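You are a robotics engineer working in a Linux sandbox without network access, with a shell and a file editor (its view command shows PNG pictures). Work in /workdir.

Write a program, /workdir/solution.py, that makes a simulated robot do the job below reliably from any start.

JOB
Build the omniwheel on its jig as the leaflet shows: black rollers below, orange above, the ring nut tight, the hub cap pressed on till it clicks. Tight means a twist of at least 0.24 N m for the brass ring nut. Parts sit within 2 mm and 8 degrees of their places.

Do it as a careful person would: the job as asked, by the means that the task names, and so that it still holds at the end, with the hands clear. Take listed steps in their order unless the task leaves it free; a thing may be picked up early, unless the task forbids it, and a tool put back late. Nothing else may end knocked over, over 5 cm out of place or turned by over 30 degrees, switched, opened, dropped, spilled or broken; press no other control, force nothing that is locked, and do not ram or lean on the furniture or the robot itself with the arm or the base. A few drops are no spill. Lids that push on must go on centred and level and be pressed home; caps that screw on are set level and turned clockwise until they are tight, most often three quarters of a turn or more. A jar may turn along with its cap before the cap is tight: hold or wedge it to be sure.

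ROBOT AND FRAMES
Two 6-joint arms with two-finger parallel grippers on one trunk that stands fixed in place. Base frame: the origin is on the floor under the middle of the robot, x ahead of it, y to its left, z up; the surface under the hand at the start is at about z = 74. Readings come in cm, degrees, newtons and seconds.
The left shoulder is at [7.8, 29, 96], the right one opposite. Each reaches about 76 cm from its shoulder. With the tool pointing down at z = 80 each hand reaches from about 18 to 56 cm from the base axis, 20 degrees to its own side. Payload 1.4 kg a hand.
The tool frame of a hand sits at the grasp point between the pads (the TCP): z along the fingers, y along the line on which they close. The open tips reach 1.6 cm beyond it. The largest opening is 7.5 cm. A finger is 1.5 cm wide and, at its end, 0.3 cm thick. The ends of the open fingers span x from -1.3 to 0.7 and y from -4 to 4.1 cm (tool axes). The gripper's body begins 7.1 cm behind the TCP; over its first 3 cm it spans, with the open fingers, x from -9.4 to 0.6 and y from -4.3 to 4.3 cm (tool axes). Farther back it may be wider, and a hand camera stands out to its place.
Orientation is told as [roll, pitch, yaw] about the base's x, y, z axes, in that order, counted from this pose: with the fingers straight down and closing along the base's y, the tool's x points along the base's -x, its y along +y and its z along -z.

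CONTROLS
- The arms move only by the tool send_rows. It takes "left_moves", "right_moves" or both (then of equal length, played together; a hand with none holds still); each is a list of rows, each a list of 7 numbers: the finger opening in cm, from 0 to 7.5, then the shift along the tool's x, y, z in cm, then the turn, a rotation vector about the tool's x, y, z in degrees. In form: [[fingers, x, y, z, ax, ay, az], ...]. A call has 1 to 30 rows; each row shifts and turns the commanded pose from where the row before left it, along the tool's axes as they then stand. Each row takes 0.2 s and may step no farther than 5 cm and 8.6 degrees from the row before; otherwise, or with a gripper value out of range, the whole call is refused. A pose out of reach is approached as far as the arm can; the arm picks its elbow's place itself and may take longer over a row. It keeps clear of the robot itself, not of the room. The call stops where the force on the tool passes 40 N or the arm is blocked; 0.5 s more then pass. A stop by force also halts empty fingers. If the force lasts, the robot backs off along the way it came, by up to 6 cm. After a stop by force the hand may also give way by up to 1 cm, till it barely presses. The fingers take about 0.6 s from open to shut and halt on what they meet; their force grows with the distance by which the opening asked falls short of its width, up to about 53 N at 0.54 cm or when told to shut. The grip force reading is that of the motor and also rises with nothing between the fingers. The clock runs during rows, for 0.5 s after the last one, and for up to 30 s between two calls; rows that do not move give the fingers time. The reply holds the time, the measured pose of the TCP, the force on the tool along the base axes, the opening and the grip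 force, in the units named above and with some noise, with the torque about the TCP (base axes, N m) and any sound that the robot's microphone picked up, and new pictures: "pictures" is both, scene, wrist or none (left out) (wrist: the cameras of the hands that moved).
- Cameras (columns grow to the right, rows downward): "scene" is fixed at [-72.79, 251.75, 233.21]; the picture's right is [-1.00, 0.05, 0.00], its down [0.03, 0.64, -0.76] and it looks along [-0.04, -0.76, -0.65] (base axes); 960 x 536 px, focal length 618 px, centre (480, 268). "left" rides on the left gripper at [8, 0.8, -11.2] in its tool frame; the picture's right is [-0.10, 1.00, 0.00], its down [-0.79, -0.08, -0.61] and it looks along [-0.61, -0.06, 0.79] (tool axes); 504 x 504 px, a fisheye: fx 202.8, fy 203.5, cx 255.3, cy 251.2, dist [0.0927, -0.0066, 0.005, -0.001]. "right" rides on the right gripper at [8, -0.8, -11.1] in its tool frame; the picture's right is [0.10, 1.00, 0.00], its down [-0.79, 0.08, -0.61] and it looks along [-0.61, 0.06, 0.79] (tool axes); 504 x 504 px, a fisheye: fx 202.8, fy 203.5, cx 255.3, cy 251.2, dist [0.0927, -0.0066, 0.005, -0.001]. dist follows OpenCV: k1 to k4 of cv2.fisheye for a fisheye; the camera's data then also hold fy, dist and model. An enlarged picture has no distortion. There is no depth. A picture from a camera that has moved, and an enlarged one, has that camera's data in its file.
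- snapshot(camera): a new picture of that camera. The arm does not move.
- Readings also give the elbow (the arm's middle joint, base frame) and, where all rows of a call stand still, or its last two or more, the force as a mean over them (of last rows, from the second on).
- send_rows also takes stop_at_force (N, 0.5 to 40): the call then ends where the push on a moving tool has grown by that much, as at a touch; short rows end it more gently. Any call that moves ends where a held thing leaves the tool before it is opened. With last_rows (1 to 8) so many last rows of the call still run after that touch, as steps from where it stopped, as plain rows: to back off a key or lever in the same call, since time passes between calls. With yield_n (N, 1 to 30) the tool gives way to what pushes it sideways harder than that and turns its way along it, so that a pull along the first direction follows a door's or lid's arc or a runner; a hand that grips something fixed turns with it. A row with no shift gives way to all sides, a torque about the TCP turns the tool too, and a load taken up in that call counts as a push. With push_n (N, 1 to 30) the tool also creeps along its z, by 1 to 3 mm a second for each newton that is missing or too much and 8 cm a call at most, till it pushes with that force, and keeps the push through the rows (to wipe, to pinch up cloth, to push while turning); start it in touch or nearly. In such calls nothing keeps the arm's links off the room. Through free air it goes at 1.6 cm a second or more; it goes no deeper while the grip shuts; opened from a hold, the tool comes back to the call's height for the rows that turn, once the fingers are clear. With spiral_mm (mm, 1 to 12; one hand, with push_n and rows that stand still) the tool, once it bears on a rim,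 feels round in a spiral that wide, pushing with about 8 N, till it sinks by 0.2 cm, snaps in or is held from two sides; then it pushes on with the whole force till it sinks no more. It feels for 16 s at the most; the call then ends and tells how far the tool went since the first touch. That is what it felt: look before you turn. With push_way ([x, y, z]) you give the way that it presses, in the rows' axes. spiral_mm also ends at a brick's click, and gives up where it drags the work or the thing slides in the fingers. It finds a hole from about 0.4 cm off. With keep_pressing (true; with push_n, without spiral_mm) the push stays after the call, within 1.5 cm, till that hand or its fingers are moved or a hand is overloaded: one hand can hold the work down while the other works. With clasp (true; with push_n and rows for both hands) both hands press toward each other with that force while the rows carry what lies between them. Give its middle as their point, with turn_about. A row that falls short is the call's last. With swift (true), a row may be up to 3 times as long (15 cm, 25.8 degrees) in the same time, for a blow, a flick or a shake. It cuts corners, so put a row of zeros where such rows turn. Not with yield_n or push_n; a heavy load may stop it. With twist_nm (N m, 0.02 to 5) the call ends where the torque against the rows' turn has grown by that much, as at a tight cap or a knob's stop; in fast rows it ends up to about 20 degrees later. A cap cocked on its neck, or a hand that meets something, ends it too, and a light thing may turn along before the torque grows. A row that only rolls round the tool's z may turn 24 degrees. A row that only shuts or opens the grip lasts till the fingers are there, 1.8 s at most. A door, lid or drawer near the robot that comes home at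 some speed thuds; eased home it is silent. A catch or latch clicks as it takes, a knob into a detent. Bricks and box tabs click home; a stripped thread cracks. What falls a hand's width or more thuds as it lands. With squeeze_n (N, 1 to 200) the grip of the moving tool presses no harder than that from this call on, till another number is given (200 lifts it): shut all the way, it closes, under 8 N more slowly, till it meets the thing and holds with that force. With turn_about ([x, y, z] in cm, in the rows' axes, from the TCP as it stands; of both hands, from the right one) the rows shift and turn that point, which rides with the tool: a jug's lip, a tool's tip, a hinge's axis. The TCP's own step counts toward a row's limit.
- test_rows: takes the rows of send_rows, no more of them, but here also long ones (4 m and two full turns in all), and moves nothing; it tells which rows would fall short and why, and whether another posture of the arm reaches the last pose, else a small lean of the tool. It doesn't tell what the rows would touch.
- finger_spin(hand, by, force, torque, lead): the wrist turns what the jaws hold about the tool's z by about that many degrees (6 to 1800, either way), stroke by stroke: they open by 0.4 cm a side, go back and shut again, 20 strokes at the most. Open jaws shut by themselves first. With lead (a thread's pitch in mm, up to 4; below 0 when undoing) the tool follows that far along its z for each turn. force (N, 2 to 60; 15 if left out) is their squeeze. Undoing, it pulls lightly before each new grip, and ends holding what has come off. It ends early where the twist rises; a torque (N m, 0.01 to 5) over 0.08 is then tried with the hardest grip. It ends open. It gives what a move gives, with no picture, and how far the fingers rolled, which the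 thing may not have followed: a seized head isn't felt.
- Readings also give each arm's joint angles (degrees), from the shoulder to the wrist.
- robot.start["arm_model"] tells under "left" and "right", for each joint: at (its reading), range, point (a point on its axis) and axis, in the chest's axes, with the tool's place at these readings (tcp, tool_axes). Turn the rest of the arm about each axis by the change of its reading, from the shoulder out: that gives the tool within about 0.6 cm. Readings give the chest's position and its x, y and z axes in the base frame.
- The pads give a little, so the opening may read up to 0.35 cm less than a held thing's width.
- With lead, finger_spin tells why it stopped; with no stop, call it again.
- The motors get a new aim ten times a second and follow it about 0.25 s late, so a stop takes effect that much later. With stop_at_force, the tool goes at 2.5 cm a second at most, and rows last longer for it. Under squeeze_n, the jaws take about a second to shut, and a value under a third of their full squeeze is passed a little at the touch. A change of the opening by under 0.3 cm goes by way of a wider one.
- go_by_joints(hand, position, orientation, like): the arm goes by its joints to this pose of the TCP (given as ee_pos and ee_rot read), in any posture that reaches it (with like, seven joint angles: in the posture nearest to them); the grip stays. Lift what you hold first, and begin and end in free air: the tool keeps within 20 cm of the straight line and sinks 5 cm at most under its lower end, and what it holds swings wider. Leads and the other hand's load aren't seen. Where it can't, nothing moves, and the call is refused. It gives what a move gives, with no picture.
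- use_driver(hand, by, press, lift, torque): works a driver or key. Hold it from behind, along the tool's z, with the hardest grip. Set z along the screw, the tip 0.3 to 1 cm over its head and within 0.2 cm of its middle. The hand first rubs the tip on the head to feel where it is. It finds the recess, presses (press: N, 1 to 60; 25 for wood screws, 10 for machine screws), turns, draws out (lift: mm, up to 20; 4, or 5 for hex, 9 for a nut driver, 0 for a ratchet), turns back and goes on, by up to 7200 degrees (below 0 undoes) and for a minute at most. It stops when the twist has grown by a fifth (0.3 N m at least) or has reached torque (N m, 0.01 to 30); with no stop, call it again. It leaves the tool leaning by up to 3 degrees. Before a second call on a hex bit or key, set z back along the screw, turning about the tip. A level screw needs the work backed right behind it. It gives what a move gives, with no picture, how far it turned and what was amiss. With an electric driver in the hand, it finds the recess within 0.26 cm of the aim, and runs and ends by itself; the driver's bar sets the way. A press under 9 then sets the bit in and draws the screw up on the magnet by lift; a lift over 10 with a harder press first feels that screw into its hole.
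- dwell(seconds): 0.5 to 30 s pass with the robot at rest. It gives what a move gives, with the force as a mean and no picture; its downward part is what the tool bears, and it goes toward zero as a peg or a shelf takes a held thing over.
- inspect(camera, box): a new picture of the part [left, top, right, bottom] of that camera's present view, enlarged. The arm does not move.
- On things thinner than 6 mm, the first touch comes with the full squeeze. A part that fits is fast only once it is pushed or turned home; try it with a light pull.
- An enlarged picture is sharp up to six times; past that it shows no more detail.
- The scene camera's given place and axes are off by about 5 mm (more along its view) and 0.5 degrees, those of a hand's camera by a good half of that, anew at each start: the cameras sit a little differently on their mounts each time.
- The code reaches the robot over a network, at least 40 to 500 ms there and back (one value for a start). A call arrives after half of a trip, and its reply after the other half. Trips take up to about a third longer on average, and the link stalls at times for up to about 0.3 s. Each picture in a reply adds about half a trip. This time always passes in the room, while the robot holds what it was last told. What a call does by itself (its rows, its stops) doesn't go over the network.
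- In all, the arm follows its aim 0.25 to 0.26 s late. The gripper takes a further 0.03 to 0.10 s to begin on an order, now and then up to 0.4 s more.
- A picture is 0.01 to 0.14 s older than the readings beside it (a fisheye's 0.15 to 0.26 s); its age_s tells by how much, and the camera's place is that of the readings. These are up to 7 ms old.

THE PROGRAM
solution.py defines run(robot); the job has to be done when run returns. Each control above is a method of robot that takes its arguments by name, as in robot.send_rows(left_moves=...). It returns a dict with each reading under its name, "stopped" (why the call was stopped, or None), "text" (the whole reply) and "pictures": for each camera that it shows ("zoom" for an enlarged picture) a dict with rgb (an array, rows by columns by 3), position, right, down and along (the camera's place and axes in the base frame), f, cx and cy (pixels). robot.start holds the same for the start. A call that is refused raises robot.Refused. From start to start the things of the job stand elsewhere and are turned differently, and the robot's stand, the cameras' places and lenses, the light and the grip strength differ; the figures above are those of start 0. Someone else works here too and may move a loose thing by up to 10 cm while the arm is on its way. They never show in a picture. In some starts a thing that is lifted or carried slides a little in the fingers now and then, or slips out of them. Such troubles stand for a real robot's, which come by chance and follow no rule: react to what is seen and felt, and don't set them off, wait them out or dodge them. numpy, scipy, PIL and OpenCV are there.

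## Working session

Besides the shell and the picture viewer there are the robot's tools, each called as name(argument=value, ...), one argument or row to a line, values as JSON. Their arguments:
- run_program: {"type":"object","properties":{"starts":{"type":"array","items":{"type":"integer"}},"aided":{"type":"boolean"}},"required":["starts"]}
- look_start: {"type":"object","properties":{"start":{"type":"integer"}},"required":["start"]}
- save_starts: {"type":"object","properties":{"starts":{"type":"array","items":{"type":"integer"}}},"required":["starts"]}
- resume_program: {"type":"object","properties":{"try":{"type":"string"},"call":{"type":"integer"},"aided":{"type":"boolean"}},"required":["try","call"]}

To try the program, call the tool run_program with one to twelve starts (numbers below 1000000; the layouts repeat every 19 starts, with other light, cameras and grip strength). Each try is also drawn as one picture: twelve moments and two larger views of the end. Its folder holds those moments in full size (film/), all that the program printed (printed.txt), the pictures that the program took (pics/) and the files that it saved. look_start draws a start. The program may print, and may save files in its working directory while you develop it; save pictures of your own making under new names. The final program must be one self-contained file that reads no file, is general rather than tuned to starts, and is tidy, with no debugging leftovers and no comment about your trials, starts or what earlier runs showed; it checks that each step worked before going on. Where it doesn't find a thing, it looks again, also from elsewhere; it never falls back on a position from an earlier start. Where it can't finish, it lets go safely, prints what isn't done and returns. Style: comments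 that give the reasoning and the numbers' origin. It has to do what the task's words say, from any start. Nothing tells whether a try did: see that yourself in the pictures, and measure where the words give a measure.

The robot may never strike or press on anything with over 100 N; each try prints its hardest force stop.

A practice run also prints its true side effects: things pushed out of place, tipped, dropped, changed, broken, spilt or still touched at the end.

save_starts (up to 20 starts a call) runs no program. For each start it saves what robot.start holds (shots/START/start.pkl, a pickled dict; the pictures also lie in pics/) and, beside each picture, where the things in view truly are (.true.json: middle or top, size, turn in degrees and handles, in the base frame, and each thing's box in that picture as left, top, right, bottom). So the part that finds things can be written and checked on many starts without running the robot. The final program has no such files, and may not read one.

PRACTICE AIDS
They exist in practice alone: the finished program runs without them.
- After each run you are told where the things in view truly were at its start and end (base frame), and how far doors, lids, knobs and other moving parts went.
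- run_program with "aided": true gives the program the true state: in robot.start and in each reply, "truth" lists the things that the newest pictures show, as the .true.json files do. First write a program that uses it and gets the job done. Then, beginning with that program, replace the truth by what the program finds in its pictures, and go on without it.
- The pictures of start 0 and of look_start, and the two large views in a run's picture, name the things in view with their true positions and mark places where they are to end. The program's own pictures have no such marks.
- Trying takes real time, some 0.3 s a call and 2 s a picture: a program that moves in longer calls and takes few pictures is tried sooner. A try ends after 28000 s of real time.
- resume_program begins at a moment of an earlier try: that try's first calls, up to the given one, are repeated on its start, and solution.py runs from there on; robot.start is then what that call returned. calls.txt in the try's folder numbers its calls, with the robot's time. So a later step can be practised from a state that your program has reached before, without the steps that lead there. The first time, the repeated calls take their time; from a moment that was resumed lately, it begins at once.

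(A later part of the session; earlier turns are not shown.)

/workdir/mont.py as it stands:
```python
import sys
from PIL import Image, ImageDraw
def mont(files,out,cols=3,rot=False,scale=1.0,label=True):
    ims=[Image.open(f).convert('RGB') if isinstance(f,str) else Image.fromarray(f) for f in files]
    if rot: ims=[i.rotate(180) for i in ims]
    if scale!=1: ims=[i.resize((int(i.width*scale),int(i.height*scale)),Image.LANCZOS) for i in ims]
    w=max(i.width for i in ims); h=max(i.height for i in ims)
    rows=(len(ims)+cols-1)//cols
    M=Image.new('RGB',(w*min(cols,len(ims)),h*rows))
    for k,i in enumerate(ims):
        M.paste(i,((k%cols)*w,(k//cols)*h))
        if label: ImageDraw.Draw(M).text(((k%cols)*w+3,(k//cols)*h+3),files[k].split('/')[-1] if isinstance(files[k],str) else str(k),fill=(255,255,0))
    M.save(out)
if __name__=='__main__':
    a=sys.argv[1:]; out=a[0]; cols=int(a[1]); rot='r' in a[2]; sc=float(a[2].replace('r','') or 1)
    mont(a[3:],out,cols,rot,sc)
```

```bash
cd /workdir; ls -la; ls -la --time-style=full-iso runs/ ; wc -l src/*.py *.py
```

```text
total 72
drwxr-xr-x  8 agent agent 4096 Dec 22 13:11 .
drwxr-xr-x 22 root  root  4096 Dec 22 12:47 ..
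-rw-r--r--  1 agent agent 3359 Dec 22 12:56 base.py
-rw-r--r--  1 agent agent 1959 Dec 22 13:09 dims.py
-rw-r--r--  1 agent agent  876 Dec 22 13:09 lib.py
-rw-r--r--  1 agent agent  895 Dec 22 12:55 mont.py
drwxr-xr-x  2 agent agent 4096 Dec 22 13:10 my
drwxr-xr-x  2 agent agent 4096 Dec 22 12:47 pics
drwxr-xr-x 17 agent agent 4096 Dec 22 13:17 runs
drwxr-xr-x 21 agent agent 4096 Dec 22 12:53 shots
-rw-r--r--  1 agent agent 4582 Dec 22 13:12 solution.py
drwxr-xr-x  2 agent agent 4096 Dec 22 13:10 src
drwxr-xr-x  3 agent agent 4096 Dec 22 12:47 start0
-rw-r--r--  1 agent agent  648 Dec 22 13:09 t1.py
-rw-r--r--  1 agent agent 1869 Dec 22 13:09 t2.py
-rw-r--r--  1 agent agent  537 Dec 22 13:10 t3.py
-rw-r--r--  1 agent agent 2475 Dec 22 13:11 t4.py
total 68
drwxr-xr-x 17 agent agent 4096 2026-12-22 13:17:11.323278386 +0000 .
drwxr-xr-x  8 agent agent 4096 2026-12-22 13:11:06.330204099 +0000 ..
drwxr-xr-x  4 agent agent 4096 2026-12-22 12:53:59.803340878 +0000 002_start0
drwxr-xr-x  4 agent agent 4096 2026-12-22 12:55:32.907336697 +0000 003_start0
drwxr-xr-x  4 agent agent 4096 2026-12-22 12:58:33.443328589 +0000 004_start0
drwxr-xr-x  4 agent agent 4096 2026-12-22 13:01:00.743321974 +0000 005_start9
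drwxr-xr-x  4 agent agent 4096 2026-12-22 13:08:08.675302756 +0000 006_start0
drwxr-xr-x  4 agent agent 4096 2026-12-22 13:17:23.991277817 +0000 007_start19
drwxr-xr-x  4 agent agent 4096 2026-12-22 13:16:21.575280620 +0000 007_start20
drwxr-xr-x  4 agent agent 4096 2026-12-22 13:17:22.647277878 +0000 007_start21
drwxr-xr-x  4 agent agent 4096 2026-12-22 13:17:48.467276718 +0000 007_start22
drwxr-xr-x  4 agent agent 4096 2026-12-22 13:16:26.439280402 +0000 007_start23
drwxr-xr-x  4 agent agent 4096 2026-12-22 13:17:57.239276324 +0000 007_start24
drwxr-xr-x  4 agent agent 4096 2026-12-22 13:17:23.115277857 +0000 007_start25
drwxr-xr-x  4 agent agent 4096 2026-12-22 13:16:22.111280596 +0000 007_start26
drwxr-xr-x  4 agent agent 4096 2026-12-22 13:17:23.211277852 +0000 007_start27
drwxr-xr-x  4 agent agent 4096 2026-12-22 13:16:26.287280409 +0000 007_start28
   77 src/a_geometry.py
  148 src/b_shapes.py
   32 src/c_parts.py
  159 src/d_vision.py
   61 base.py
   31 dims.py
   13 lib.py
   16 mont.py
   85 solution.py
   12 t1.py
   24 t2.py
    9 t3.py
   35 t4.py
  702 total
```

```bash
cd /workdir; cat src/a_geometry.py src/b_shapes.py src/c_parts.py
```

```text
import cv2
import numpy as np
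from scipy.spatial.transform import Rotation

TABLE_Z = 74.0


# ---------------------------------------------------------------- poses (4 x 4, cm, degrees)

def shift(x=0.0, y=0.0, z=0.0):
    pose = np.eye(4)
    pose[:3, 3] = x, y, z
    return pose


def _turn(i, j, degrees):
    pose = np.eye(4)
    c, s = np.cos(np.radians(degrees)), np.sin(np.radians(degrees))
    pose[i, i], pose[i, j], pose[j, i], pose[j, j] = c, -s, s, c
    return pose


def rx(degrees):
    return _turn(1, 2, degrees)


def ry(degrees):
    return _turn(2, 0, degrees)


def rz(degrees):
    return _turn(0, 1, degrees)


def inv(pose):
    out = np.eye(4)
    out[:3, :3] = pose[:3, :3].T
    out[:3, 3] = -pose[:3, 3] @ pose[:3, :3]
    return out


def apply(pose, points):
    return np.asarray(points, float) @ pose[:3, :3].T + pose[:3, 3]


def nudged(pose, step):
    """The pose shifted by step[:3] and turned about its own origin by step[3:], in outer axes."""
    out = pose.copy()
    out[:3, :3] = cv2.Rodrigues(np.radians(np.asarray(step[3:], float)))[0] @ pose[:3, :3]
    out[:3, 3] += step[:3]
    return out


def difference(start, goal):
    """The step for which nudged(start, step) is the goal."""
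    turn = Rotation.from_matrix(goal[:3, :3] @ start[:3, :3].T).as_rotvec(degrees=True)
    return np.r_[goal[:3, 3] - start[:3, 3], turn]


def norm(vectors):
    return np.linalg.norm(vectors, axis=-1)


def unit(vectors):
    return vectors / np.maximum(norm(vectors), 1e-9)[..., None]


def yaw_of(pose):
    return np.degrees(np.arctan2(pose[1, 0], pose[0, 0]))


def tilt_of(pose):
    return np.degrees(np.arccos(np.clip(pose[2, 2], -1, 1)))


def wrapped(angle, period=360.0):
    return (angle + period / 2) % period - period / 2


# ---------------------------------------------------------------- solid models

EDGE_STEP = 0.1     # spacing of the points on a model's edges


class Section:
    """A flat figure (first loop: outline, further loops: holes) with a table of distances."""
    CELL, BORDER = 0.02, 1.5

    def __init__(self, loops):
        self.low = loops[0].min(0) - self.BORDER
        size = ((loops[0].max(0) + self.BORDER - self.low) / self.CELL).astype(int) + 1
        mask = np.zeros(size[::-1], np.uint8)
        cv2.fillPoly(mask, [np.int32((loop - self.low) / self.CELL * 16) for loop in loops], 1, shift=4)
        self.table = self.CELL * (cv2.distanceTransform(1 - mask, cv2.DIST_L2, 5)
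                                  - cv2.distanceTransform(mask, cv2.DIST_L2, 5) + 0.5)

    def distance(self, u, v):
        rows, columns = self.table.shape
        column = np.clip((u - self.low[0]) / self.CELL + 0.5, 0, columns - 1).astype(int)
        row = np.clip((v - self.low[1]) / self.CELL + 0.5, 0, rows - 1).astype(int)
        return self.table[row, column]


def along_path(corners):
    """Evenly spaced points on a chain of straight lines: rows of place and direction."""
    legs = np.diff(corners, axis=0)
    ends = np.r_[0, np.cumsum(norm(legs))]
    count = max(1, round(ends[-1] / EDGE_STEP))
    way = (np.arange(count) + 0.5) * ends[-1] / count
    leg = np.searchsorted(ends, way) - 1
    directions = unit(legs)[leg]
    return np.c_[corners[leg] + directions * (way - ends[leg])[:, None], directions]


def around_loop(loop, z):
    return along_path(np.c_[np.r_[loop, loop[:1]], np.full(len(loop) + 1, z)])


def polar(radius, degrees):
    angles = np.radians(degrees)
    return radius * np.c_[np.cos(angles), np.sin(angles)]


def circle(radius):
    return polar(radius, np.arange(0, 360, 5))


def hexagon(across_flats):
    """Two of its flats face along x."""
    return polar(across_flats / np.sqrt(3), np.arange(30, 360, 60))


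def rectangle(x0, x1, y0, y1):
    return np.array([[x0, y0], [x1, y0], [x1, y1], [x0, y1]], float)


class Prism:
    """A flat figure drawn out along z."""

    def __init__(self, loops, bottom, top, frame=np.eye(4)):
        self.section, self.bottom, self.top, self.frame = Section(loops), bottom, top, frame
        edges = [around_loop(loop, z) for loop in loops for z in (bottom, top)]
        for loop in loops:
            sides = unit(loop - np.roll(loop, 1, 0))
            sharp = (sides * np.roll(sides, -1, 0)).sum(1) < 0.8
            edges += [along_path(np.array([[x, y, bottom], [x, y, top]])) for x, y in loop[sharp]]
        self.edges = np.vstack(edges)

    def distance(self, points):
        x, y, z = np.moveaxis(points, -1, 0)
        return np.maximum(self.section.distance(x, y), np.maximum(self.bottom - z, z - self.top))

    def outline(self, eye):
        return np.zeros((0, 6))


class Turned:
    """A body of revolution about z, from its outer profile of (radius, z) and its bore's radius."""

    def __init__(self, profile, bore=0.0, frame=np.eye(4)):
        profile = np.array(profile, float)
        self.frame = frame
        (first, bottom), (last, top) = profile[0], profile[-1]
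        inner = bore or -1.0
        self.section = Section([np.r_[profile, [[inner, top], [inner, bottom]]]])
        rings = [(first, bottom), (last, top)] + ([(bore, bottom), (bore, top)] if bore else [])
        self.edges = np.vstack([around_loop(circle(radius), z) for radius, z in rings])
        self.flank = along_path(profile)

    def distance(self, points):
        x, y, z = np.moveaxis(points, -1, 0)
        return self.section.distance(np.hypot(x, y), z)

    def outline(self, eye):
        """Where the lines of sight from the eye graze the flank."""
        r, z, dr, dz = self.flank.T
        cosine = (r + dr / dz * (eye[2] - z)) / max(np.hypot(eye[0], eye[1]), 1e-6)
        grazed = np.abs(cosine) < 0.9
        sides = []
        for sign in (-1, 1):
            angle = np.arctan2(eye[1], eye[0]) + sign * np.arccos(np.clip(cosine, -1, 1))
            c, s = np.cos(angle), np.sin(angle)
            points = np.c_[r * c, r * s, z]
            directions = unit(np.cross(np.c_[dz * c, dz * s, -dr], eye - points))
            sides.append(np.c_[points, directions][grazed])
        return np.vstack(sides)


def moved_edges(pose, edges):
    return np.c_[apply(pose, edges[:, :3]), edges[:, 3:] @ pose[:3, :3].T]


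class Shape:
    """A union of solids."""

    def __init__(self, *solids):
        self.solids = solids
        edges = np.vstack([moved_edges(solid.frame, solid.edges) for solid in solids])
        self.middle = (edges[:, :3].min(0) + edges[:, :3].max(0)) / 2
        self.radius = norm(edges[:, :3] - self.middle).max()
        # Where two solids merely join, half or all of a small ring round the edge is inside.
        first = unit(np.cross(edges[:, 3:], [0.36, 0.48, 0.8]))
        second = np.cross(edges[:, 3:], first)
        ring = np.stack([edges[:, :3] + a * first + b * second for a, b in polar(0.12, np.arange(0, 360, 10))])
        buried = (self.distance(ring) < 0).mean(0)
        self.edges = edges[(np.abs(buried - 0.5) > 0.08) & (buried < 0.85)]

    def distance(self, points):
        """Signed distance from the surface; exact enough up to Section.BORDER."""
        return np.min([solid.distance(apply(inv(solid.frame), points)) for solid in self.solids], axis=0)

    def edges_from(self, eye):
        outlines = [moved_edges(solid.frame, solid.outline(apply(inv(solid.frame), eye))) for solid in self.solids]
        return np.vstack([self.edges] + outlines)


def clearance(points, bodies):
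    """Each point's distance from the nearest of the bodies, which are pairs of shape and pose."""
    gaps = np.full(points.shape[:-1], Section.BORDER)
    for shape, pose in bodies:
        offset = points - apply(pose, shape.middle)
        near = np.einsum("...i,...i", offset, offset) < (shape.radius + Section.BORDER) ** 2
        if near.any():
            gaps[near] = np.minimum(gaps[near], shape.distance(apply(inv(pose), points[near])))
    return gaps


# ---------------------------------------------------------------- the parts, measured in close-up pictures

DISC_RADIUS, POCKET_FLOOR, POCKET_HALF = 4.8, 2.855, 1.2
AXLE_RADIUS, SLOT_HALF, SLOT_END, SLOT_DEPTH = 4.0, 0.3, 1.68, 0.46
BORE = 2.25


def star(slots, turned=0):
    """A disc's outline: six pockets, the first along x, with or without the slots for the pins."""
    wall = [(POCKET_FLOOR, POCKET_HALF)]
    if slots:
        inner, outer = AXLE_RADIUS - SLOT_HALF, AXLE_RADIUS + SLOT_HALF
        wall += [(inner, POCKET_HALF), (inner, SLOT_END), (outer, SLOT_END), (outer, POCKET_HALF)]
    wall = np.array(wall)
    corner = np.degrees(np.arcsin(POCKET_HALF / DISC_RADIUS))
    next_wall = (wall[::-1] * [1, -1]) @ rz(60)[:2, :2].T
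    sixth = np.r_[wall, polar(DISC_RADIUS, np.linspace(corner, 60 - corner, 9)), next_wall]
    return [np.vstack([sixth @ rz(turned + 60 * k)[:2, :2].T for k in range(6)]), hexagon(BORE)]


def slotted_layer(bottom, top, turned=0):
    return Prism(star(False, turned), bottom, top - SLOT_DEPTH), Prism(star(True, turned), top - SLOT_DEPTH, top)


JIG = Shape(Prism([rectangle(-5, 5, -5.5, 5.5)], 0, 0.78), Turned([(2.8, 0.78), (2.8, 2.4)]),
            Prism([circle(2.8), hexagon(3.82)], 2.4, 3.0, rz(30)))
GREY = Shape(*slotted_layer(0, 1.3))
WHITE = Shape(Prism(star(False), 0, 0.85), *slotted_layer(0.85, 2.15, 30))
BLUE = Shape(Prism(star(False, 30), 0, 0.9), Prism([circle(1.9), hexagon(BORE)], 0.9, 2.5))
HUB = Shape(Prism([hexagon(3.4)], 0, 0.55), Prism([hexagon(2.2)], 0.55, 5.45), Turned([(0.77, 5.45), (0.77, 8.2), (0.65, 8.35)]))
```

```bash
cd /workdir; cat src/d_vision.py lib.py base.py solution.py | head -700
```

```text
# ---------------------------------------------------------------- pictures

class View:
    """A picture, its lens and the camera's pose (x right, y down, z ahead)."""

    def __init__(self, picture, pose):
        self.rgb, self.pose = picture["rgb"], pose
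        self.focal = np.array([picture["f"], picture.get("fy", picture["f"])])
        self.centre = np.array([picture["cx"], picture["cy"]]) - 0.5
        self.fisheye = picture.get("dist")
        self.size = np.array(self.rgb.shape[1::-1])
        smooth = cv2.GaussianBlur(self.rgb.astype(np.float32), (0, 0), 0.9)
        # Slopes are scaled by the brightness round about, so that edges in the shade count too.
        gain = 1 / np.sqrt(cv2.GaussianBlur(smooth.mean(2), (0, 0), 6) + 10)[..., None]
        self.slope_x = cv2.Sobel(smooth, cv2.CV_32F, 1, 0) / 8 * gain
        self.slope_y = cv2.Sobel(smooth, cv2.CV_32F, 0, 1) / 8 * gain
        self.smooth = smooth

    def _bent(self, angle):
        return angle * np.polyval(np.r_[self.fisheye[::-1], 1], angle ** 2)

    def pixels(self, points):
        local = apply(inv(self.pose), points)
        if self.fisheye is None:
            return self.centre + self.focal * local[..., :2] / np.maximum(local[..., 2:], 1e-3)
        angle = np.arctan2(norm(local[..., :2]), local[..., 2])
        return self.centre + self.focal * unit(local[..., :2]) * self._bent(np.minimum(angle, 1.6))[..., None]

    def rays(self, pixels):
        flat = (np.asarray(pixels, float) - self.centre) / self.focal
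        if self.fisheye is not None:
            angles = np.linspace(0, 1.5, 300)
            flat = unit(flat) * np.tan(np.interp(norm(flat), self._bent(angles), angles))[..., None]
        return unit(np.concatenate([flat, np.ones_like(flat[..., :1])], -1)) @ self.pose[:3, :3].T

    def on_plane(self, pixels, z):
        rays, eye = self.rays(pixels), self.pose[:3, 3]
        return eye + rays * (z - eye[2]) / np.minimum(rays[..., 2:], -1e-3)

    def shows(self, pixels, border=3):
        return ((pixels > border) & (pixels < self.size - 1 - border)).all(-1)

    def scale_at(self, point):
        """Pixels per cm."""
        return self.focal[0] / norm(point - self.pose[:3, 3])

    def edge_strength(self, pixels, normals):
        """Colour change along the normals, less part of that across them. pixels: n x m x 2."""
        grid = pixels.astype(np.float32)
        dx, dy = (cv2.remap(slope, grid, None, cv2.INTER_LINEAR) for slope in (self.slope_x, self.slope_y))
        nx, ny = normals[:, None, :1], normals[:, None, 1:]
        return norm(dx * nx + dy * ny), norm(dx * ny - dy * nx)


FAINT_EDGE = 0.22   # slope at which an edge counts by half; the cameras' grain gives about 0.08
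SIGHT_STEPS = np.cumsum(np.linspace(0.08, 0.45, 44))


def edge_weight(along, across):
    square = np.maximum(along ** 2 - 3 * across ** 2, 0)
    return square / (along ** 2 + FAINT_EDGE ** 2)


def visible_edges(view, shape, pose, others=(), most=700):
    """The shape's edges (in its own frame) that neither it nor the other bodies hide."""
    eye = view.pose[:3, 3]
    edges = shape.edges_from(apply(inv(pose), eye))
    edges = edges[view.shows(view.pixels(apply(pose, edges[:, :3])))]
    if len(edges) > most:
        edges = edges[np.linspace(0, len(edges) - 1, most).astype(int)]
    points = apply(pose, edges[:, :3])
    sight = points[:, None] + unit(eye - points)[:, None] * SIGHT_STEPS[:, None]
    return edges[(clearance(sight, [(shape, pose), *others]) > -0.025).all(1)]


def projected(view, edges, pose):
    """Pixels of the edge points and the edges' normals in the picture."""
    edges = moved_edges(pose, edges)
    pixels = view.pixels(edges[:, :3])
    return pixels, unit(view.pixels(edges[:, :3] + 0.01 * edges[:, 3:]) - pixels)[:, ::-1] * [1, -1]


def edge_candidates(view, pixels, normals, reach):
    """For each point, offsets along its normal and a weight that is above zero at edges only."""
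    offsets = np.arange(-np.ceil(reach) - 1, np.ceil(reach) + 2)
    along, across = view.edge_strength(pixels[:, None] + normals[:, None] * offsets[:, None], normals)
    before, here, after = along[:, :-2], along[:, 1:-1], along[:, 2:]
    peak = (here > before) & (here >= after)
    fraction = np.where(peak, (after - before) / np.maximum(2 * (2 * here - before - after), 1e-9), 0)
    return offsets[1:-1] + fraction, peak * edge_weight(here, across[:, 1:-1])


class Fit:
    """A fitted pose. support: the share of the visible edges that the picture bears out."""

    def __init__(self, pose, support=0.0, count=0, information=np.zeros((6, 6))):
        self.pose, self.support, self.count, self.information = pose, support, count, information


def fit_pose(view, shape, pose, spread, others=(), reach=0.2, expected=None):
    """Draws the shape's edges onto the picture's, from a pose that is within reach cm of them.

    spread: how far the pose may lie off the expected one, as six standard deviations in the outer
    axes or as their covariance. Each model point weighs all picture edges near it, within a
    window that narrows from round to round.
    """
    expected = pose if expected is None else expected
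    spread = np.asarray(spread, float)
    prior = np.linalg.inv(spread) if spread.ndim == 2 else np.diag(spread ** -2)
    widest = max(2.0, reach * view.scale_at(apply(pose, shape.middle)))
    for round_, window in enumerate(np.r_[np.geomspace(widest, 1.0, 7), 1.0]):
        if round_ % 3 == 0:
            edges = visible_edges(view, shape, pose, others)
            if len(edges) < 12:
                return Fit(pose)
        pixels, normals = projected(view, edges, pose)
        offsets, strengths = edge_candidates(view, pixels, normals, 3 * window)
        slopes = np.stack([((view.pixels(apply(nudged(pose, step), edges[:, :3])) - pixels) * normals).sum(1)
                           for step in 0.01 * np.eye(6)], 1) / 0.01
        step, so_far = np.zeros(6), difference(expected, pose)
        for _ in range(5):
            nearness = strengths * np.exp(-0.5 * ((offsets - (slopes @ step)[:, None]) / window) ** 2)
            weights = nearness / (nearness.sum(1, keepdims=True) + 0.2) / window ** 2
            information = slopes.T @ (slopes * weights.sum(1, keepdims=True))
            step = np.linalg.solve(information + prior, slopes.T @ (weights * offsets).sum(1) - prior @ so_far)
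        pose = nudged(pose, step)
    return Fit(pose, nearness.max(1).mean(), len(edges), information)


def slide_search(view, shape, poses, reach, others=(), keep=3):
    """Slides the edges of each pose over the picture by up to reach cm; gives the best poses."""
    middle = apply(poses[0], shape.middle)
    scale = view.scale_at(middle)
    cell = max(2, round(0.1 * scale))
    span = int(reach * scale / cell) + 1
    maps = []
    for nx, ny in polar(1, np.arange(0, 180, 22.5)).astype(np.float32):
        along = norm(view.slope_x * nx + view.slope_y * ny)
        weight = edge_weight(along / 2, norm(view.slope_x * ny - view.slope_y * nx) / 2)
        small = cv2.resize(weight, None, fx=1 / cell, fy=1 / cell, interpolation=cv2.INTER_AREA)
        # Taking off the wider surroundings keeps clutter from attracting the model.
        maps.append(np.pad(cv2.GaussianBlur(small, (0, 0), 0.8) - 0.7 * cv2.GaussianBlur(small, (0, 0), 4), span + 1))
    windows = np.lib.stride_tricks.sliding_window_view(np.array(maps), (2 * span + 1,) * 2, axis=(1, 2))
    found = []
    for pose in poses:
        edges = visible_edges(view, shape, pose, others, most=350)
        if len(edges) < 12:
            continue
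        pixels, normals = projected(view, edges, pose)
        layer = np.round(np.degrees(np.arctan2(normals[:, 1], normals[:, 0])) / 22.5).astype(int) % 8
        column, row = ((pixels + 0.5) / cell).astype(int).T + 1
        score = windows[layer, row, column].mean(0)
        down, right = np.array(np.unravel_index(score.argmax(), score.shape)) - span
        middle = apply(pose, shape.middle)
        there = view.on_plane(view.pixels(middle) + cell * np.array([right, down]), middle[2])
        found.append((score.max(), shift(*(there - middle)) @ pose))
    return [pose for _, pose in sorted(found, key=lambda entry: -entry[0])[:keep]]
import glob as _g, pickle, time, sys, os
for _f in sorted(_g.glob('/workdir/src/[a-y]_*.py')): exec(compile(open(_f).read(),_f,'exec'))
from mont import mont
np.set_printoptions(precision=2,suppress=True,linewidth=220)
def campose(c):
    T=np.eye(4); T[:3,:3]=Rotation.from_matrix(np.c_[c['right'],c['down'],c['along']]).as_matrix(); T[:3,3]=c['position']; return T
def overlay(view,items,others=(),z=2,text=None):
    im=cv2.resize(view.rgb,None,fx=z,fy=z,interpolation=cv2.INTER_CUBIC)
    for k,(sh,T) in enumerate(items):
        e=visible_edges(view,sh,T,[b for j,b in enumerate(items) if j!=k]+list(others),most=1500)
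        for u in (view.pixels(apply(T,e[:,:3]))+.5)*z-.5: cv2.circle(im,(int(u[0]*16),int(u[1]*16)),14,[(255,255,0),(255,0,255),(0,255,255),(255,0,0)][k%4],-1,cv2.LINE_AA,4)
    if text: cv2.putText(im,text,(5,40),0,0.7,(255,255,255),2)
    return im
import numpy as np, cv2, pickle, time
from scipy.spatial.transform import Rotation as Rot
from PIL import Image
R0=np.diag([-1.,1.,-1.])
def rpy2R(r): return Rot.from_euler('xyz',r,degrees=True).as_matrix()@R0
def R2rpy(R): return Rot.from_matrix(R@R0).as_euler('xyz',degrees=True)
class Arm:
    def __init__(s,robot,name):
        s.r=robot; s.n=name; s.read(robot.start); s.cp=s.p.copy(); s.cR=s.R.copy(); s.g=7.5
    def read(s,r):
        s.last=r
        s.p=np.array(r[s.n+'_ee_pos']); s.R=rpy2R(r[s.n+'_ee_rot']); s.F=np.array(r[s.n+'_wrist_force']); s.gap=r[s.n+'_finger_gap']; s.q=np.array(r[s.n+'_joint angles'])
    def rows(s,p,R,step=3.0,ang=8.0,g=None):
        p=np.array(p,float); g=s.g if g is None else g
        rv=Rot.from_matrix(s.cR.T@R).as_rotvec(degrees=True)
        n=int(max(1,np.ceil(np.linalg.norm(p-s.cp)/step),np.ceil(np.linalg.norm(rv)/ang)))
        d=(p-s.cp)/n; out=[]; Rk=s.cR.copy(); dR=Rot.from_rotvec(rv/n,degrees=True).as_matrix()
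        for k in range(n):
            out.append([float(g)]+[float(v) for v in Rk.T@d]+[float(v) for v in rv/n]); Rk=Rk@dR
        s.cp=p; s.cR=R.copy(); s.g=g
        return out
    def send(s,rows,**kw):
        for i in range(0,len(rows),30):
            r=s.r.send_rows(**{s.n+'_moves':rows[i:i+30]},**kw); s.read(r)
        return r
    def go(s,p,R=None,step=3.0,ang=8.0,g=None,**kw):
        R=s.cR if R is None else R
        r=s.send(s.rows(p,R,step,ang,g),**kw)
        print(s.n,'cmd',s.cp.round(2),R2rpy(s.cR).round(1),'err',(s.p-s.cp).round(2),Rot.from_matrix(s.R@s.cR.T).as_rotvec(degrees=True).round(1),'F',s.F,'q',s.q,'t',r['clock'],r['stopped'])
        return r
def sv(r,n,c='zoom'):
    Image.fromarray(r['pictures'][c]['rgb']).save(n+'.png')
def rx(a): return Rot.from_euler('x',a,degrees=True).as_matrix()
def ry(a): return Rot.from_euler('y',a,degrees=True).as_matrix()
def rz(a): return Rot.from_euler('z',a,degrees=True).as_matrix()
T0=np.array([[0,0,1.],[0,1,0],[-1,0,0]]); WR=np.array([4.4,0,16.63])
LIM=np.array([[-148,173],[-88,118],[2,175],[-88,88],[2,178],[-118,118.]])
def fk(n,q):
    s=1 if n=='left' else -1
    Z=rz(-s*q[0]); a=q[1]+q[2]-90
    W=np.array([6,30*s,96.])+Z@(np.array([2,0,0])+ry(q[1])@[0,0,26.4]+ry(a)@[24.5,0,6]+ry(a+q[3])@[7.4,0,0])
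    R=Z@ry(a+q[3])@rz(s*(q[4]-90))@rx(-s*q[5])@T0
    return W+R@WR,R
def ik(n,p,R):
    s=1 if n=='left' else -1
    W=np.array(p)-R@WR-[6,30*s,96.]
    phi=np.degrees(np.arctan2(W[1],W[0])); M=rz(-phi)@R@T0.T
    a,b,c=Rot.from_matrix(M).as_euler('YZX',degrees=True)
    r=np.hypot(W[0],W[1])-2-7.4*np.cos(np.radians(a)); z=W[2]+7.4*np.sin(np.radians(a))
    d=np.hypot(r,z); L1=26.4; L2=np.hypot(24.5,6)
    if d>L1+L2 or d<2: return None
    q1=np.degrees(np.arctan2(r,z)-np.arccos((d*d+L1*L1-L2*L2)/(2*d*L1)))
    q2=180-np.degrees(np.arccos((L1*L1+L2*L2-d*d)/(2*L1*L2)))+np.degrees(np.arctan2(6,24.5))
    return np.array([-s*phi,q1,q2,a-(q1+q2-90),90+s*b,-s*c])
def ok(q,m=2): return q is not None and (q>LIM[:,0]+m).all() and (q<LIM[:,1]-m).all()
def proj(c,P):
    P=np.atleast_2d(P)-c['position']; x,y,z=P@c['right'],P@c['down'],P@c['along']
    if 'dist' in c:
        r=np.hypot(x,y); t=np.arctan2(r,z); k=c['dist']; td=t*(1+k[0]*t**2+k[1]*t**4+k[2]*t**6+k[3]*t**8)
        return np.c_[c['cx']+c['f']*td*x/r,c['cy']+c['fy']*td*y/r]
    return np.c_[c['cx']+c['f']*x/z,c['cy']+c['f']*y/z]
import numpy as np, cv2, pickle, time
from scipy.spatial.transform import Rotation as Rot
from PIL import Image
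R0=np.diag([-1.,1.,-1.])
def rpy2R(r): return Rot.from_euler('xyz',r,degrees=True).as_matrix()@R0
def R2rpy(R): return Rot.from_matrix(R@R0).as_euler('xyz',degrees=True)
class Arm:
    def __init__(s,robot,name):
        s.r=robot; s.n=name; s.read(robot.start); s.cp=s.p.copy(); s.cR=s.R.copy(); s.g=7.5
    def read(s,r):
        s.last=r
        s.p=np.array(r[s.n+'_ee_pos']); s.R=rpy2R(r[s.n+'_ee_rot']); s.F=np.array(r[s.n+'_wrist_force']); s.gap=r[s.n+'_finger_gap']; s.q=np.array(r[s.n+'_joint angles'])
    def rows(s,p,R,step=3.0,ang=8.0,g=None):
        p=np.array(p,float); g=s.g if g is None else g
        rv=Rot.from_matrix(s.cR.T@R).as_rotvec(degrees=True)
        n=int(max(1,np.ceil(np.linalg.norm(p-s.cp)/step),np.ceil(np.linalg.norm(rv)/ang)))
        d=(p-s.cp)/n; out=[]; Rk=s.cR.copy(); dR=Rot.from_rotvec(rv/n,degrees=True).as_matrix()
        for k in range(n):
            out.append([float(g)]+[float(v) for v in Rk.T@d]+[float(v) for v in rv/n]); Rk=Rk@dR
        s.cp=p; s.cR=R.copy(); s.g=g
        return out
    def send(s,rows,**kw):
        for i in range(0,len(rows),30):
            r=s.r.send_rows(**{s.n+'_moves':rows[i:i+30]},**kw); s.read(r)
        return r
    def go(s,p,R=None,step=3.0,ang=8.0,g=None,**kw):
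        R=s.cR if R is None else R
        r=s.send(s.rows(p,R,step,ang,g),**kw)
        print(s.n,'cmd',s.cp.round(2),R2rpy(s.cR).round(1),'err',(s.p-s.cp).round(2),Rot.from_matrix(s.R@s.cR.T).as_rotvec(degrees=True).round(1),'F',s.F,'q',s.q,'t',r['clock'],r['stopped'])
        return r
def sv(r,n,c='zoom'):
    Image.fromarray(r['pictures'][c]['rgb']).save(n+'.png')
def rx(a): return Rot.from_euler('x',a,degrees=True).as_matrix()
def ry(a): return Rot.from_euler('y',a,degrees=True).as_matrix()
def rz(a): return Rot.from_euler('z',a,degrees=True).as_matrix()
T0=np.array([[0,0,1.],[0,1,0],[-1,0,0]]); WR=np.array([4.4,0,16.63])
LIM=np.array([[-148,173],[-88,118],[2,175],[-88,88],[2,178],[-118,118.]])
def fk(n,q):
    s=1 if n=='left' else -1
    Z=rz(-s*q[0]); a=q[1]+q[2]-90
    W=np.array([6,30*s,96.])+Z@(np.array([2,0,0])+ry(q[1])@[0,0,26.4]+ry(a)@[24.5,0,6]+ry(a+q[3])@[7.4,0,0])
    R=Z@ry(a+q[3])@rz(s*(q[4]-90))@rx(-s*q[5])@T0
    return W+R@WR,R
def ik(n,p,R):
    s=1 if n=='left' else -1
    W=np.array(p)-R@WR-[6,30*s,96.]
    phi=np.degrees(np.arctan2(W[1],W[0])); M=rz(-phi)@R@T0.T
    a,b,c=Rot.from_matrix(M).as_euler('YZX',degrees=True)
    r=np.hypot(W[0],W[1])-2-7.4*np.cos(np.radians(a)); z=W[2]+7.4*np.sin(np.radians(a))
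    d=np.hypot(r,z); L1=26.4; L2=np.hypot(24.5,6)
    if d>L1+L2 or d<2: return None
    q1=np.degrees(np.arctan2(r,z)-np.arccos((d*d+L1*L1-L2*L2)/(2*d*L1)))
    q2=180-np.degrees(np.arccos((L1*L1+L2*L2-d*d)/(2*L1*L2)))+np.degrees(np.arctan2(6,24.5))
    return np.array([-s*phi,q1,q2,a-(q1+q2-90),90+s*b,-s*c])
def ok(q,m=2): return q is not None and (q>LIM[:,0]+m).all() and (q<LIM[:,1]-m).all()
def proj(c,P):
    P=np.atleast_2d(P)-c['position']; x,y,z=P@c['right'],P@c['down'],P@c['along']
    if 'dist' in c:
        r=np.hypot(x,y); t=np.arctan2(r,z); k=c['dist']; td=t*(1+k[0]*t**2+k[1]*t**4+k[2]*t**6+k[3]*t**8)
        return np.c_[c['cx']+c['f']*td*x/r,c['cy']+c['fy']*td*y/r]
    return np.c_[c['cx']+c['f']*x/z,c['cy']+c['f']*y/z]
SURVEY=[(35,18,8,-15,33),(52,5,25,-30,35),(68,8,40,-20,40),(68,34,38,5,40),(44,36,15,10,34)]
def spose(s,x,y,pitch,yaw,d):
    R=rz(s*yaw)@ry(-pitch)@R0
    return np.array([x,s*y,74])-R@np.array([8,0,d-11.1]),R
def run(robot):
    A={n:Arm(robot,n) for n in ['left','right']}
    out=[]
    def jgo(n,p,R,**kw):
        a=A[n]; q0=ik(n,a.cp,a.cR); q1=ik(n,p,R); rows=[]
        m=int(np.ceil(np.abs(q1-q0).max()/7))
        for k in range(1,m+1): rows+=a.rows(*fk(n,q0+(q1-q0)*k/m),step=4.9,ang=8.5)
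        rows+=[[7.5,0,0,0,0,0,0]]*2
        return a.send(rows,**kw)
    jgo('right',np.array([22,-42,98.]),rz(-35)@ry(-10)@R0)
    for n,s in (('left',1),('right',-1)):
        a=A[n]
        for i,S in enumerate(SURVEY):
            r=jgo(n,*spose(s,*S),pictures='wrist')
            out.append(dict(r['pictures'][n],name='s%d'%i,hand=n,p=a.p,R=a.R,q=a.q,gap=a.gap,truth=r.get('truth')))
        jgo(n,np.array([20,s*32,83.]),rz(0)@ry(12)@R0)
        r=robot.inspect(camera=n,box=[140,140,370,370])
        out.append(dict(r['pictures']['zoom'],name='fing',hand=n,p=a.p,R=a.R,q=a.q,gap=a.gap,truth=r.get('truth')))
        if s>0: jgo(n,np.array([22,42,98.]),rz(35)@ry(-10)@R0)
    pickle.dump(out,open('out.pkl','wb'))
```

```bash
cd /workdir; for d in runs/007*; do ls -la --time-style=full-iso $d | awk '{print $7,$9}' | tr '\n' ' '; echo; done; cat runs/007_start19/calls.txt; nproc; free -m; ps aux | head -20
```

```text
  13:17:23.991277817 . 13:17:11.323278386 .. 00:00:00.000000000 calls.txt 13:17:23.983277818 film 00:00:00.000000000 film.png 13:17:11.591278374 out.pkl 13:17:11.579648886 pics 13:16:30.922938235 printed.txt 13:16:30.582890633 solution.py 
  13:16:21.575280620 . 13:17:11.323278386 .. 00:00:00.000000000 calls.txt 13:16:21.567280621 film 00:00:00.000000000 film.png 13:15:55.659281784 out.pkl 13:15:55.633430900 pics 13:15:01.103284234 printed.txt 13:15:00.728793448 solution.py 
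  13:17:22.647277878 . 13:17:11.323278386 .. 00:00:00.000000000 calls.txt 13:17:22.639277878 film 00:00:00.000000000 film.png 13:16:58.019278984 out.pkl 13:16:58.005887277 pics 13:16:23.808467631 printed.txt 13:16:23.443280537 solution.py 
  13:17:48.467276718 . 13:17:11.323278386 .. 00:00:00.000000000 calls.txt 13:17:48.459276719 film 00:00:00.000000000 film.png 13:17:41.451277033 out.pkl 13:17:41.439816432 pics 13:16:52.585465041 printed.txt 13:16:52.240249427 solution.py 
  13:16:26.439280402 . 13:17:11.323278386 .. 00:00:00.000000000 calls.txt 13:16:26.427280403 film 00:00:00.000000000 film.png 13:16:18.063280778 out.pkl 13:16:18.048368805 pics 13:15:32.619715085 printed.txt 13:15:32.259698565 solution.py 
  13:17:57.239276324 . 13:17:11.323278386 .. 00:00:00.000000000 calls.txt 13:17:57.231276325 film 00:00:00.000000000 film.png 13:17:50.675276619 out.pkl 13:17:50.660410268 pics 13:17:11.684696542 printed.txt 13:17:11.333089422 solution.py 
  13:17:23.115277857 . 13:17:11.323278386 .. 00:00:00.000000000 calls.txt 13:17:23.107277857 film 00:00:00.000000000 film.png 13:17:02.291278792 out.pkl 13:17:02.280588949 pics 13:16:26.468387874 printed.txt 13:16:26.104364369 solution.py 
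  13:16:22.111280596 . 13:17:11.323278386 .. 00:00:00.000000000 calls.txt 13:16:22.103280597 film 00:00:00.000000000 film.png 13:15:59.051281632 out.pkl 13:15:59.037906010 pics 13:15:05.636331057 printed.txt 13:15:05.240231689 solution.py 
  13:17:23.211277852 . 13:17:11.323278386 .. 00:00:00.000000000 calls.txt 13:17:23.203277853 film 00:00:00.000000000 film.png 13:16:57.431279010 out.pkl 13:16:57.401698695 pics 13:16:24.443461719 printed.txt 13:16:24.106784980 solution.py 
  13:16:26.287280409 . 13:17:11.323278386 .. 00:00:00.000000000 calls.txt 13:16:26.279280409 film 00:00:00.000000000 film.png 13:16:16.119280866 out.pkl 13:16:16.104888497 pics 13:15:24.133367195 printed.txt 13:15:23.742040547 solution.py 
1 3.1 s send_rows
2 5.8 s send_rows
3 8.1 s send_rows
4 9.9 s send_rows
5 12.8 s send_rows
6 14.8 s send_rows
7 18.1 s send_rows
8 18.4 s inspect
9 20.6 s send_rows
10 23.5 s send_rows
11 25.9 s send_rows
12 28.0 s send_rows
13 30.9 s send_rows
14 32.7 s send_rows
15 36.0 s send_rows
16 36.3 s inspect
2
               total        used        free      shared  buff/cache   available
Mem:            3984         287        3492          13         425        3697
Swap:              0           0           0
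USER       PID %CPU %MEM    VSZ   RSS TTY      STAT START   TIME COMMAND
root         1  0.4  0.3  65404 12912 ?        S<Ll 12:47   0:08 /process_api --firecracker-init --addr 0.0.0.0:2024 --max-ws-buffer-size 32768 --block-local-connections --log-vsock-port 5002 --control-vsock-port 5001 --listen-vsock-port 2024 --tcp-readiness-only --auth-required
root         2  0.0  0.0      0     0 ?        S    12:47   0:00 [kthreadd]
root         3  0.0  0.0      0     0 ?        S    12:47   0:00 [pool_workqueue_release]
root         4  0.0  0.0      0     0 ?        I<   12:47   0:00 [kworker/R-rcu_gp]
root         5  0.0  0.0      0     0 ?        I<   12:47   0:00 [kworker/R-sync_wq]
root         6  0.0  0.0      0     0 ?        I<   12:47   0:00 [kworker/R-kvfree_rcu_reclaim]
root         7  0.0  0.0      0     0 ?        I<   12:47   0:00 [kworker/R-slub_flushwq]
root         8  0.0  0.0      0     0 ?        I<   12:47   0:00 [kworker/R-netns]
root        10  0.0  0.0      0     0 ?        I<   12:47   0:00 [kworker/0:0H-kblockd]
root        11  0.0  0.0      0     0 ?        I    12:47   0:00 [kworker/0:1-cgroup_pidlist_destroy]
root        12  0.0  0.0      0     0 ?        I    12:47   0:00 [kworker/u8:0-events_unbound]
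root        13  0.0  0.0      0     0 ?        I<   12:47   0:00 [kworker/R-mm_percpu_wq]
root        14  0.0  0.0      0     0 ?        S    12:47   0:00 [ksoftirqd/0]
root        15  0.0  0.0      0     0 ?        I    12:47   0:00 [rcu_preempt]
root        16  0.0  0.0      0     0 ?        S    12:47   0:00 [rcu_exp_par_gp_kthread_worker/0]
root        17  0.0  0.0      0     0 ?        S    12:47   0:00 [rcu_exp_gp_kthread_worker]
root        18  0.0  0.0      0     0 ?        S    12:47   0:00 [migration/0]
root        19  0.0  0.0      0     0 ?        I<   12:47   0:00 [kworker/R-vmap_drain]
root        20  0.0  0.0      0     0 ?        I<   12:47   0:00 [kworker/R-vmap_drain_helpers]
```

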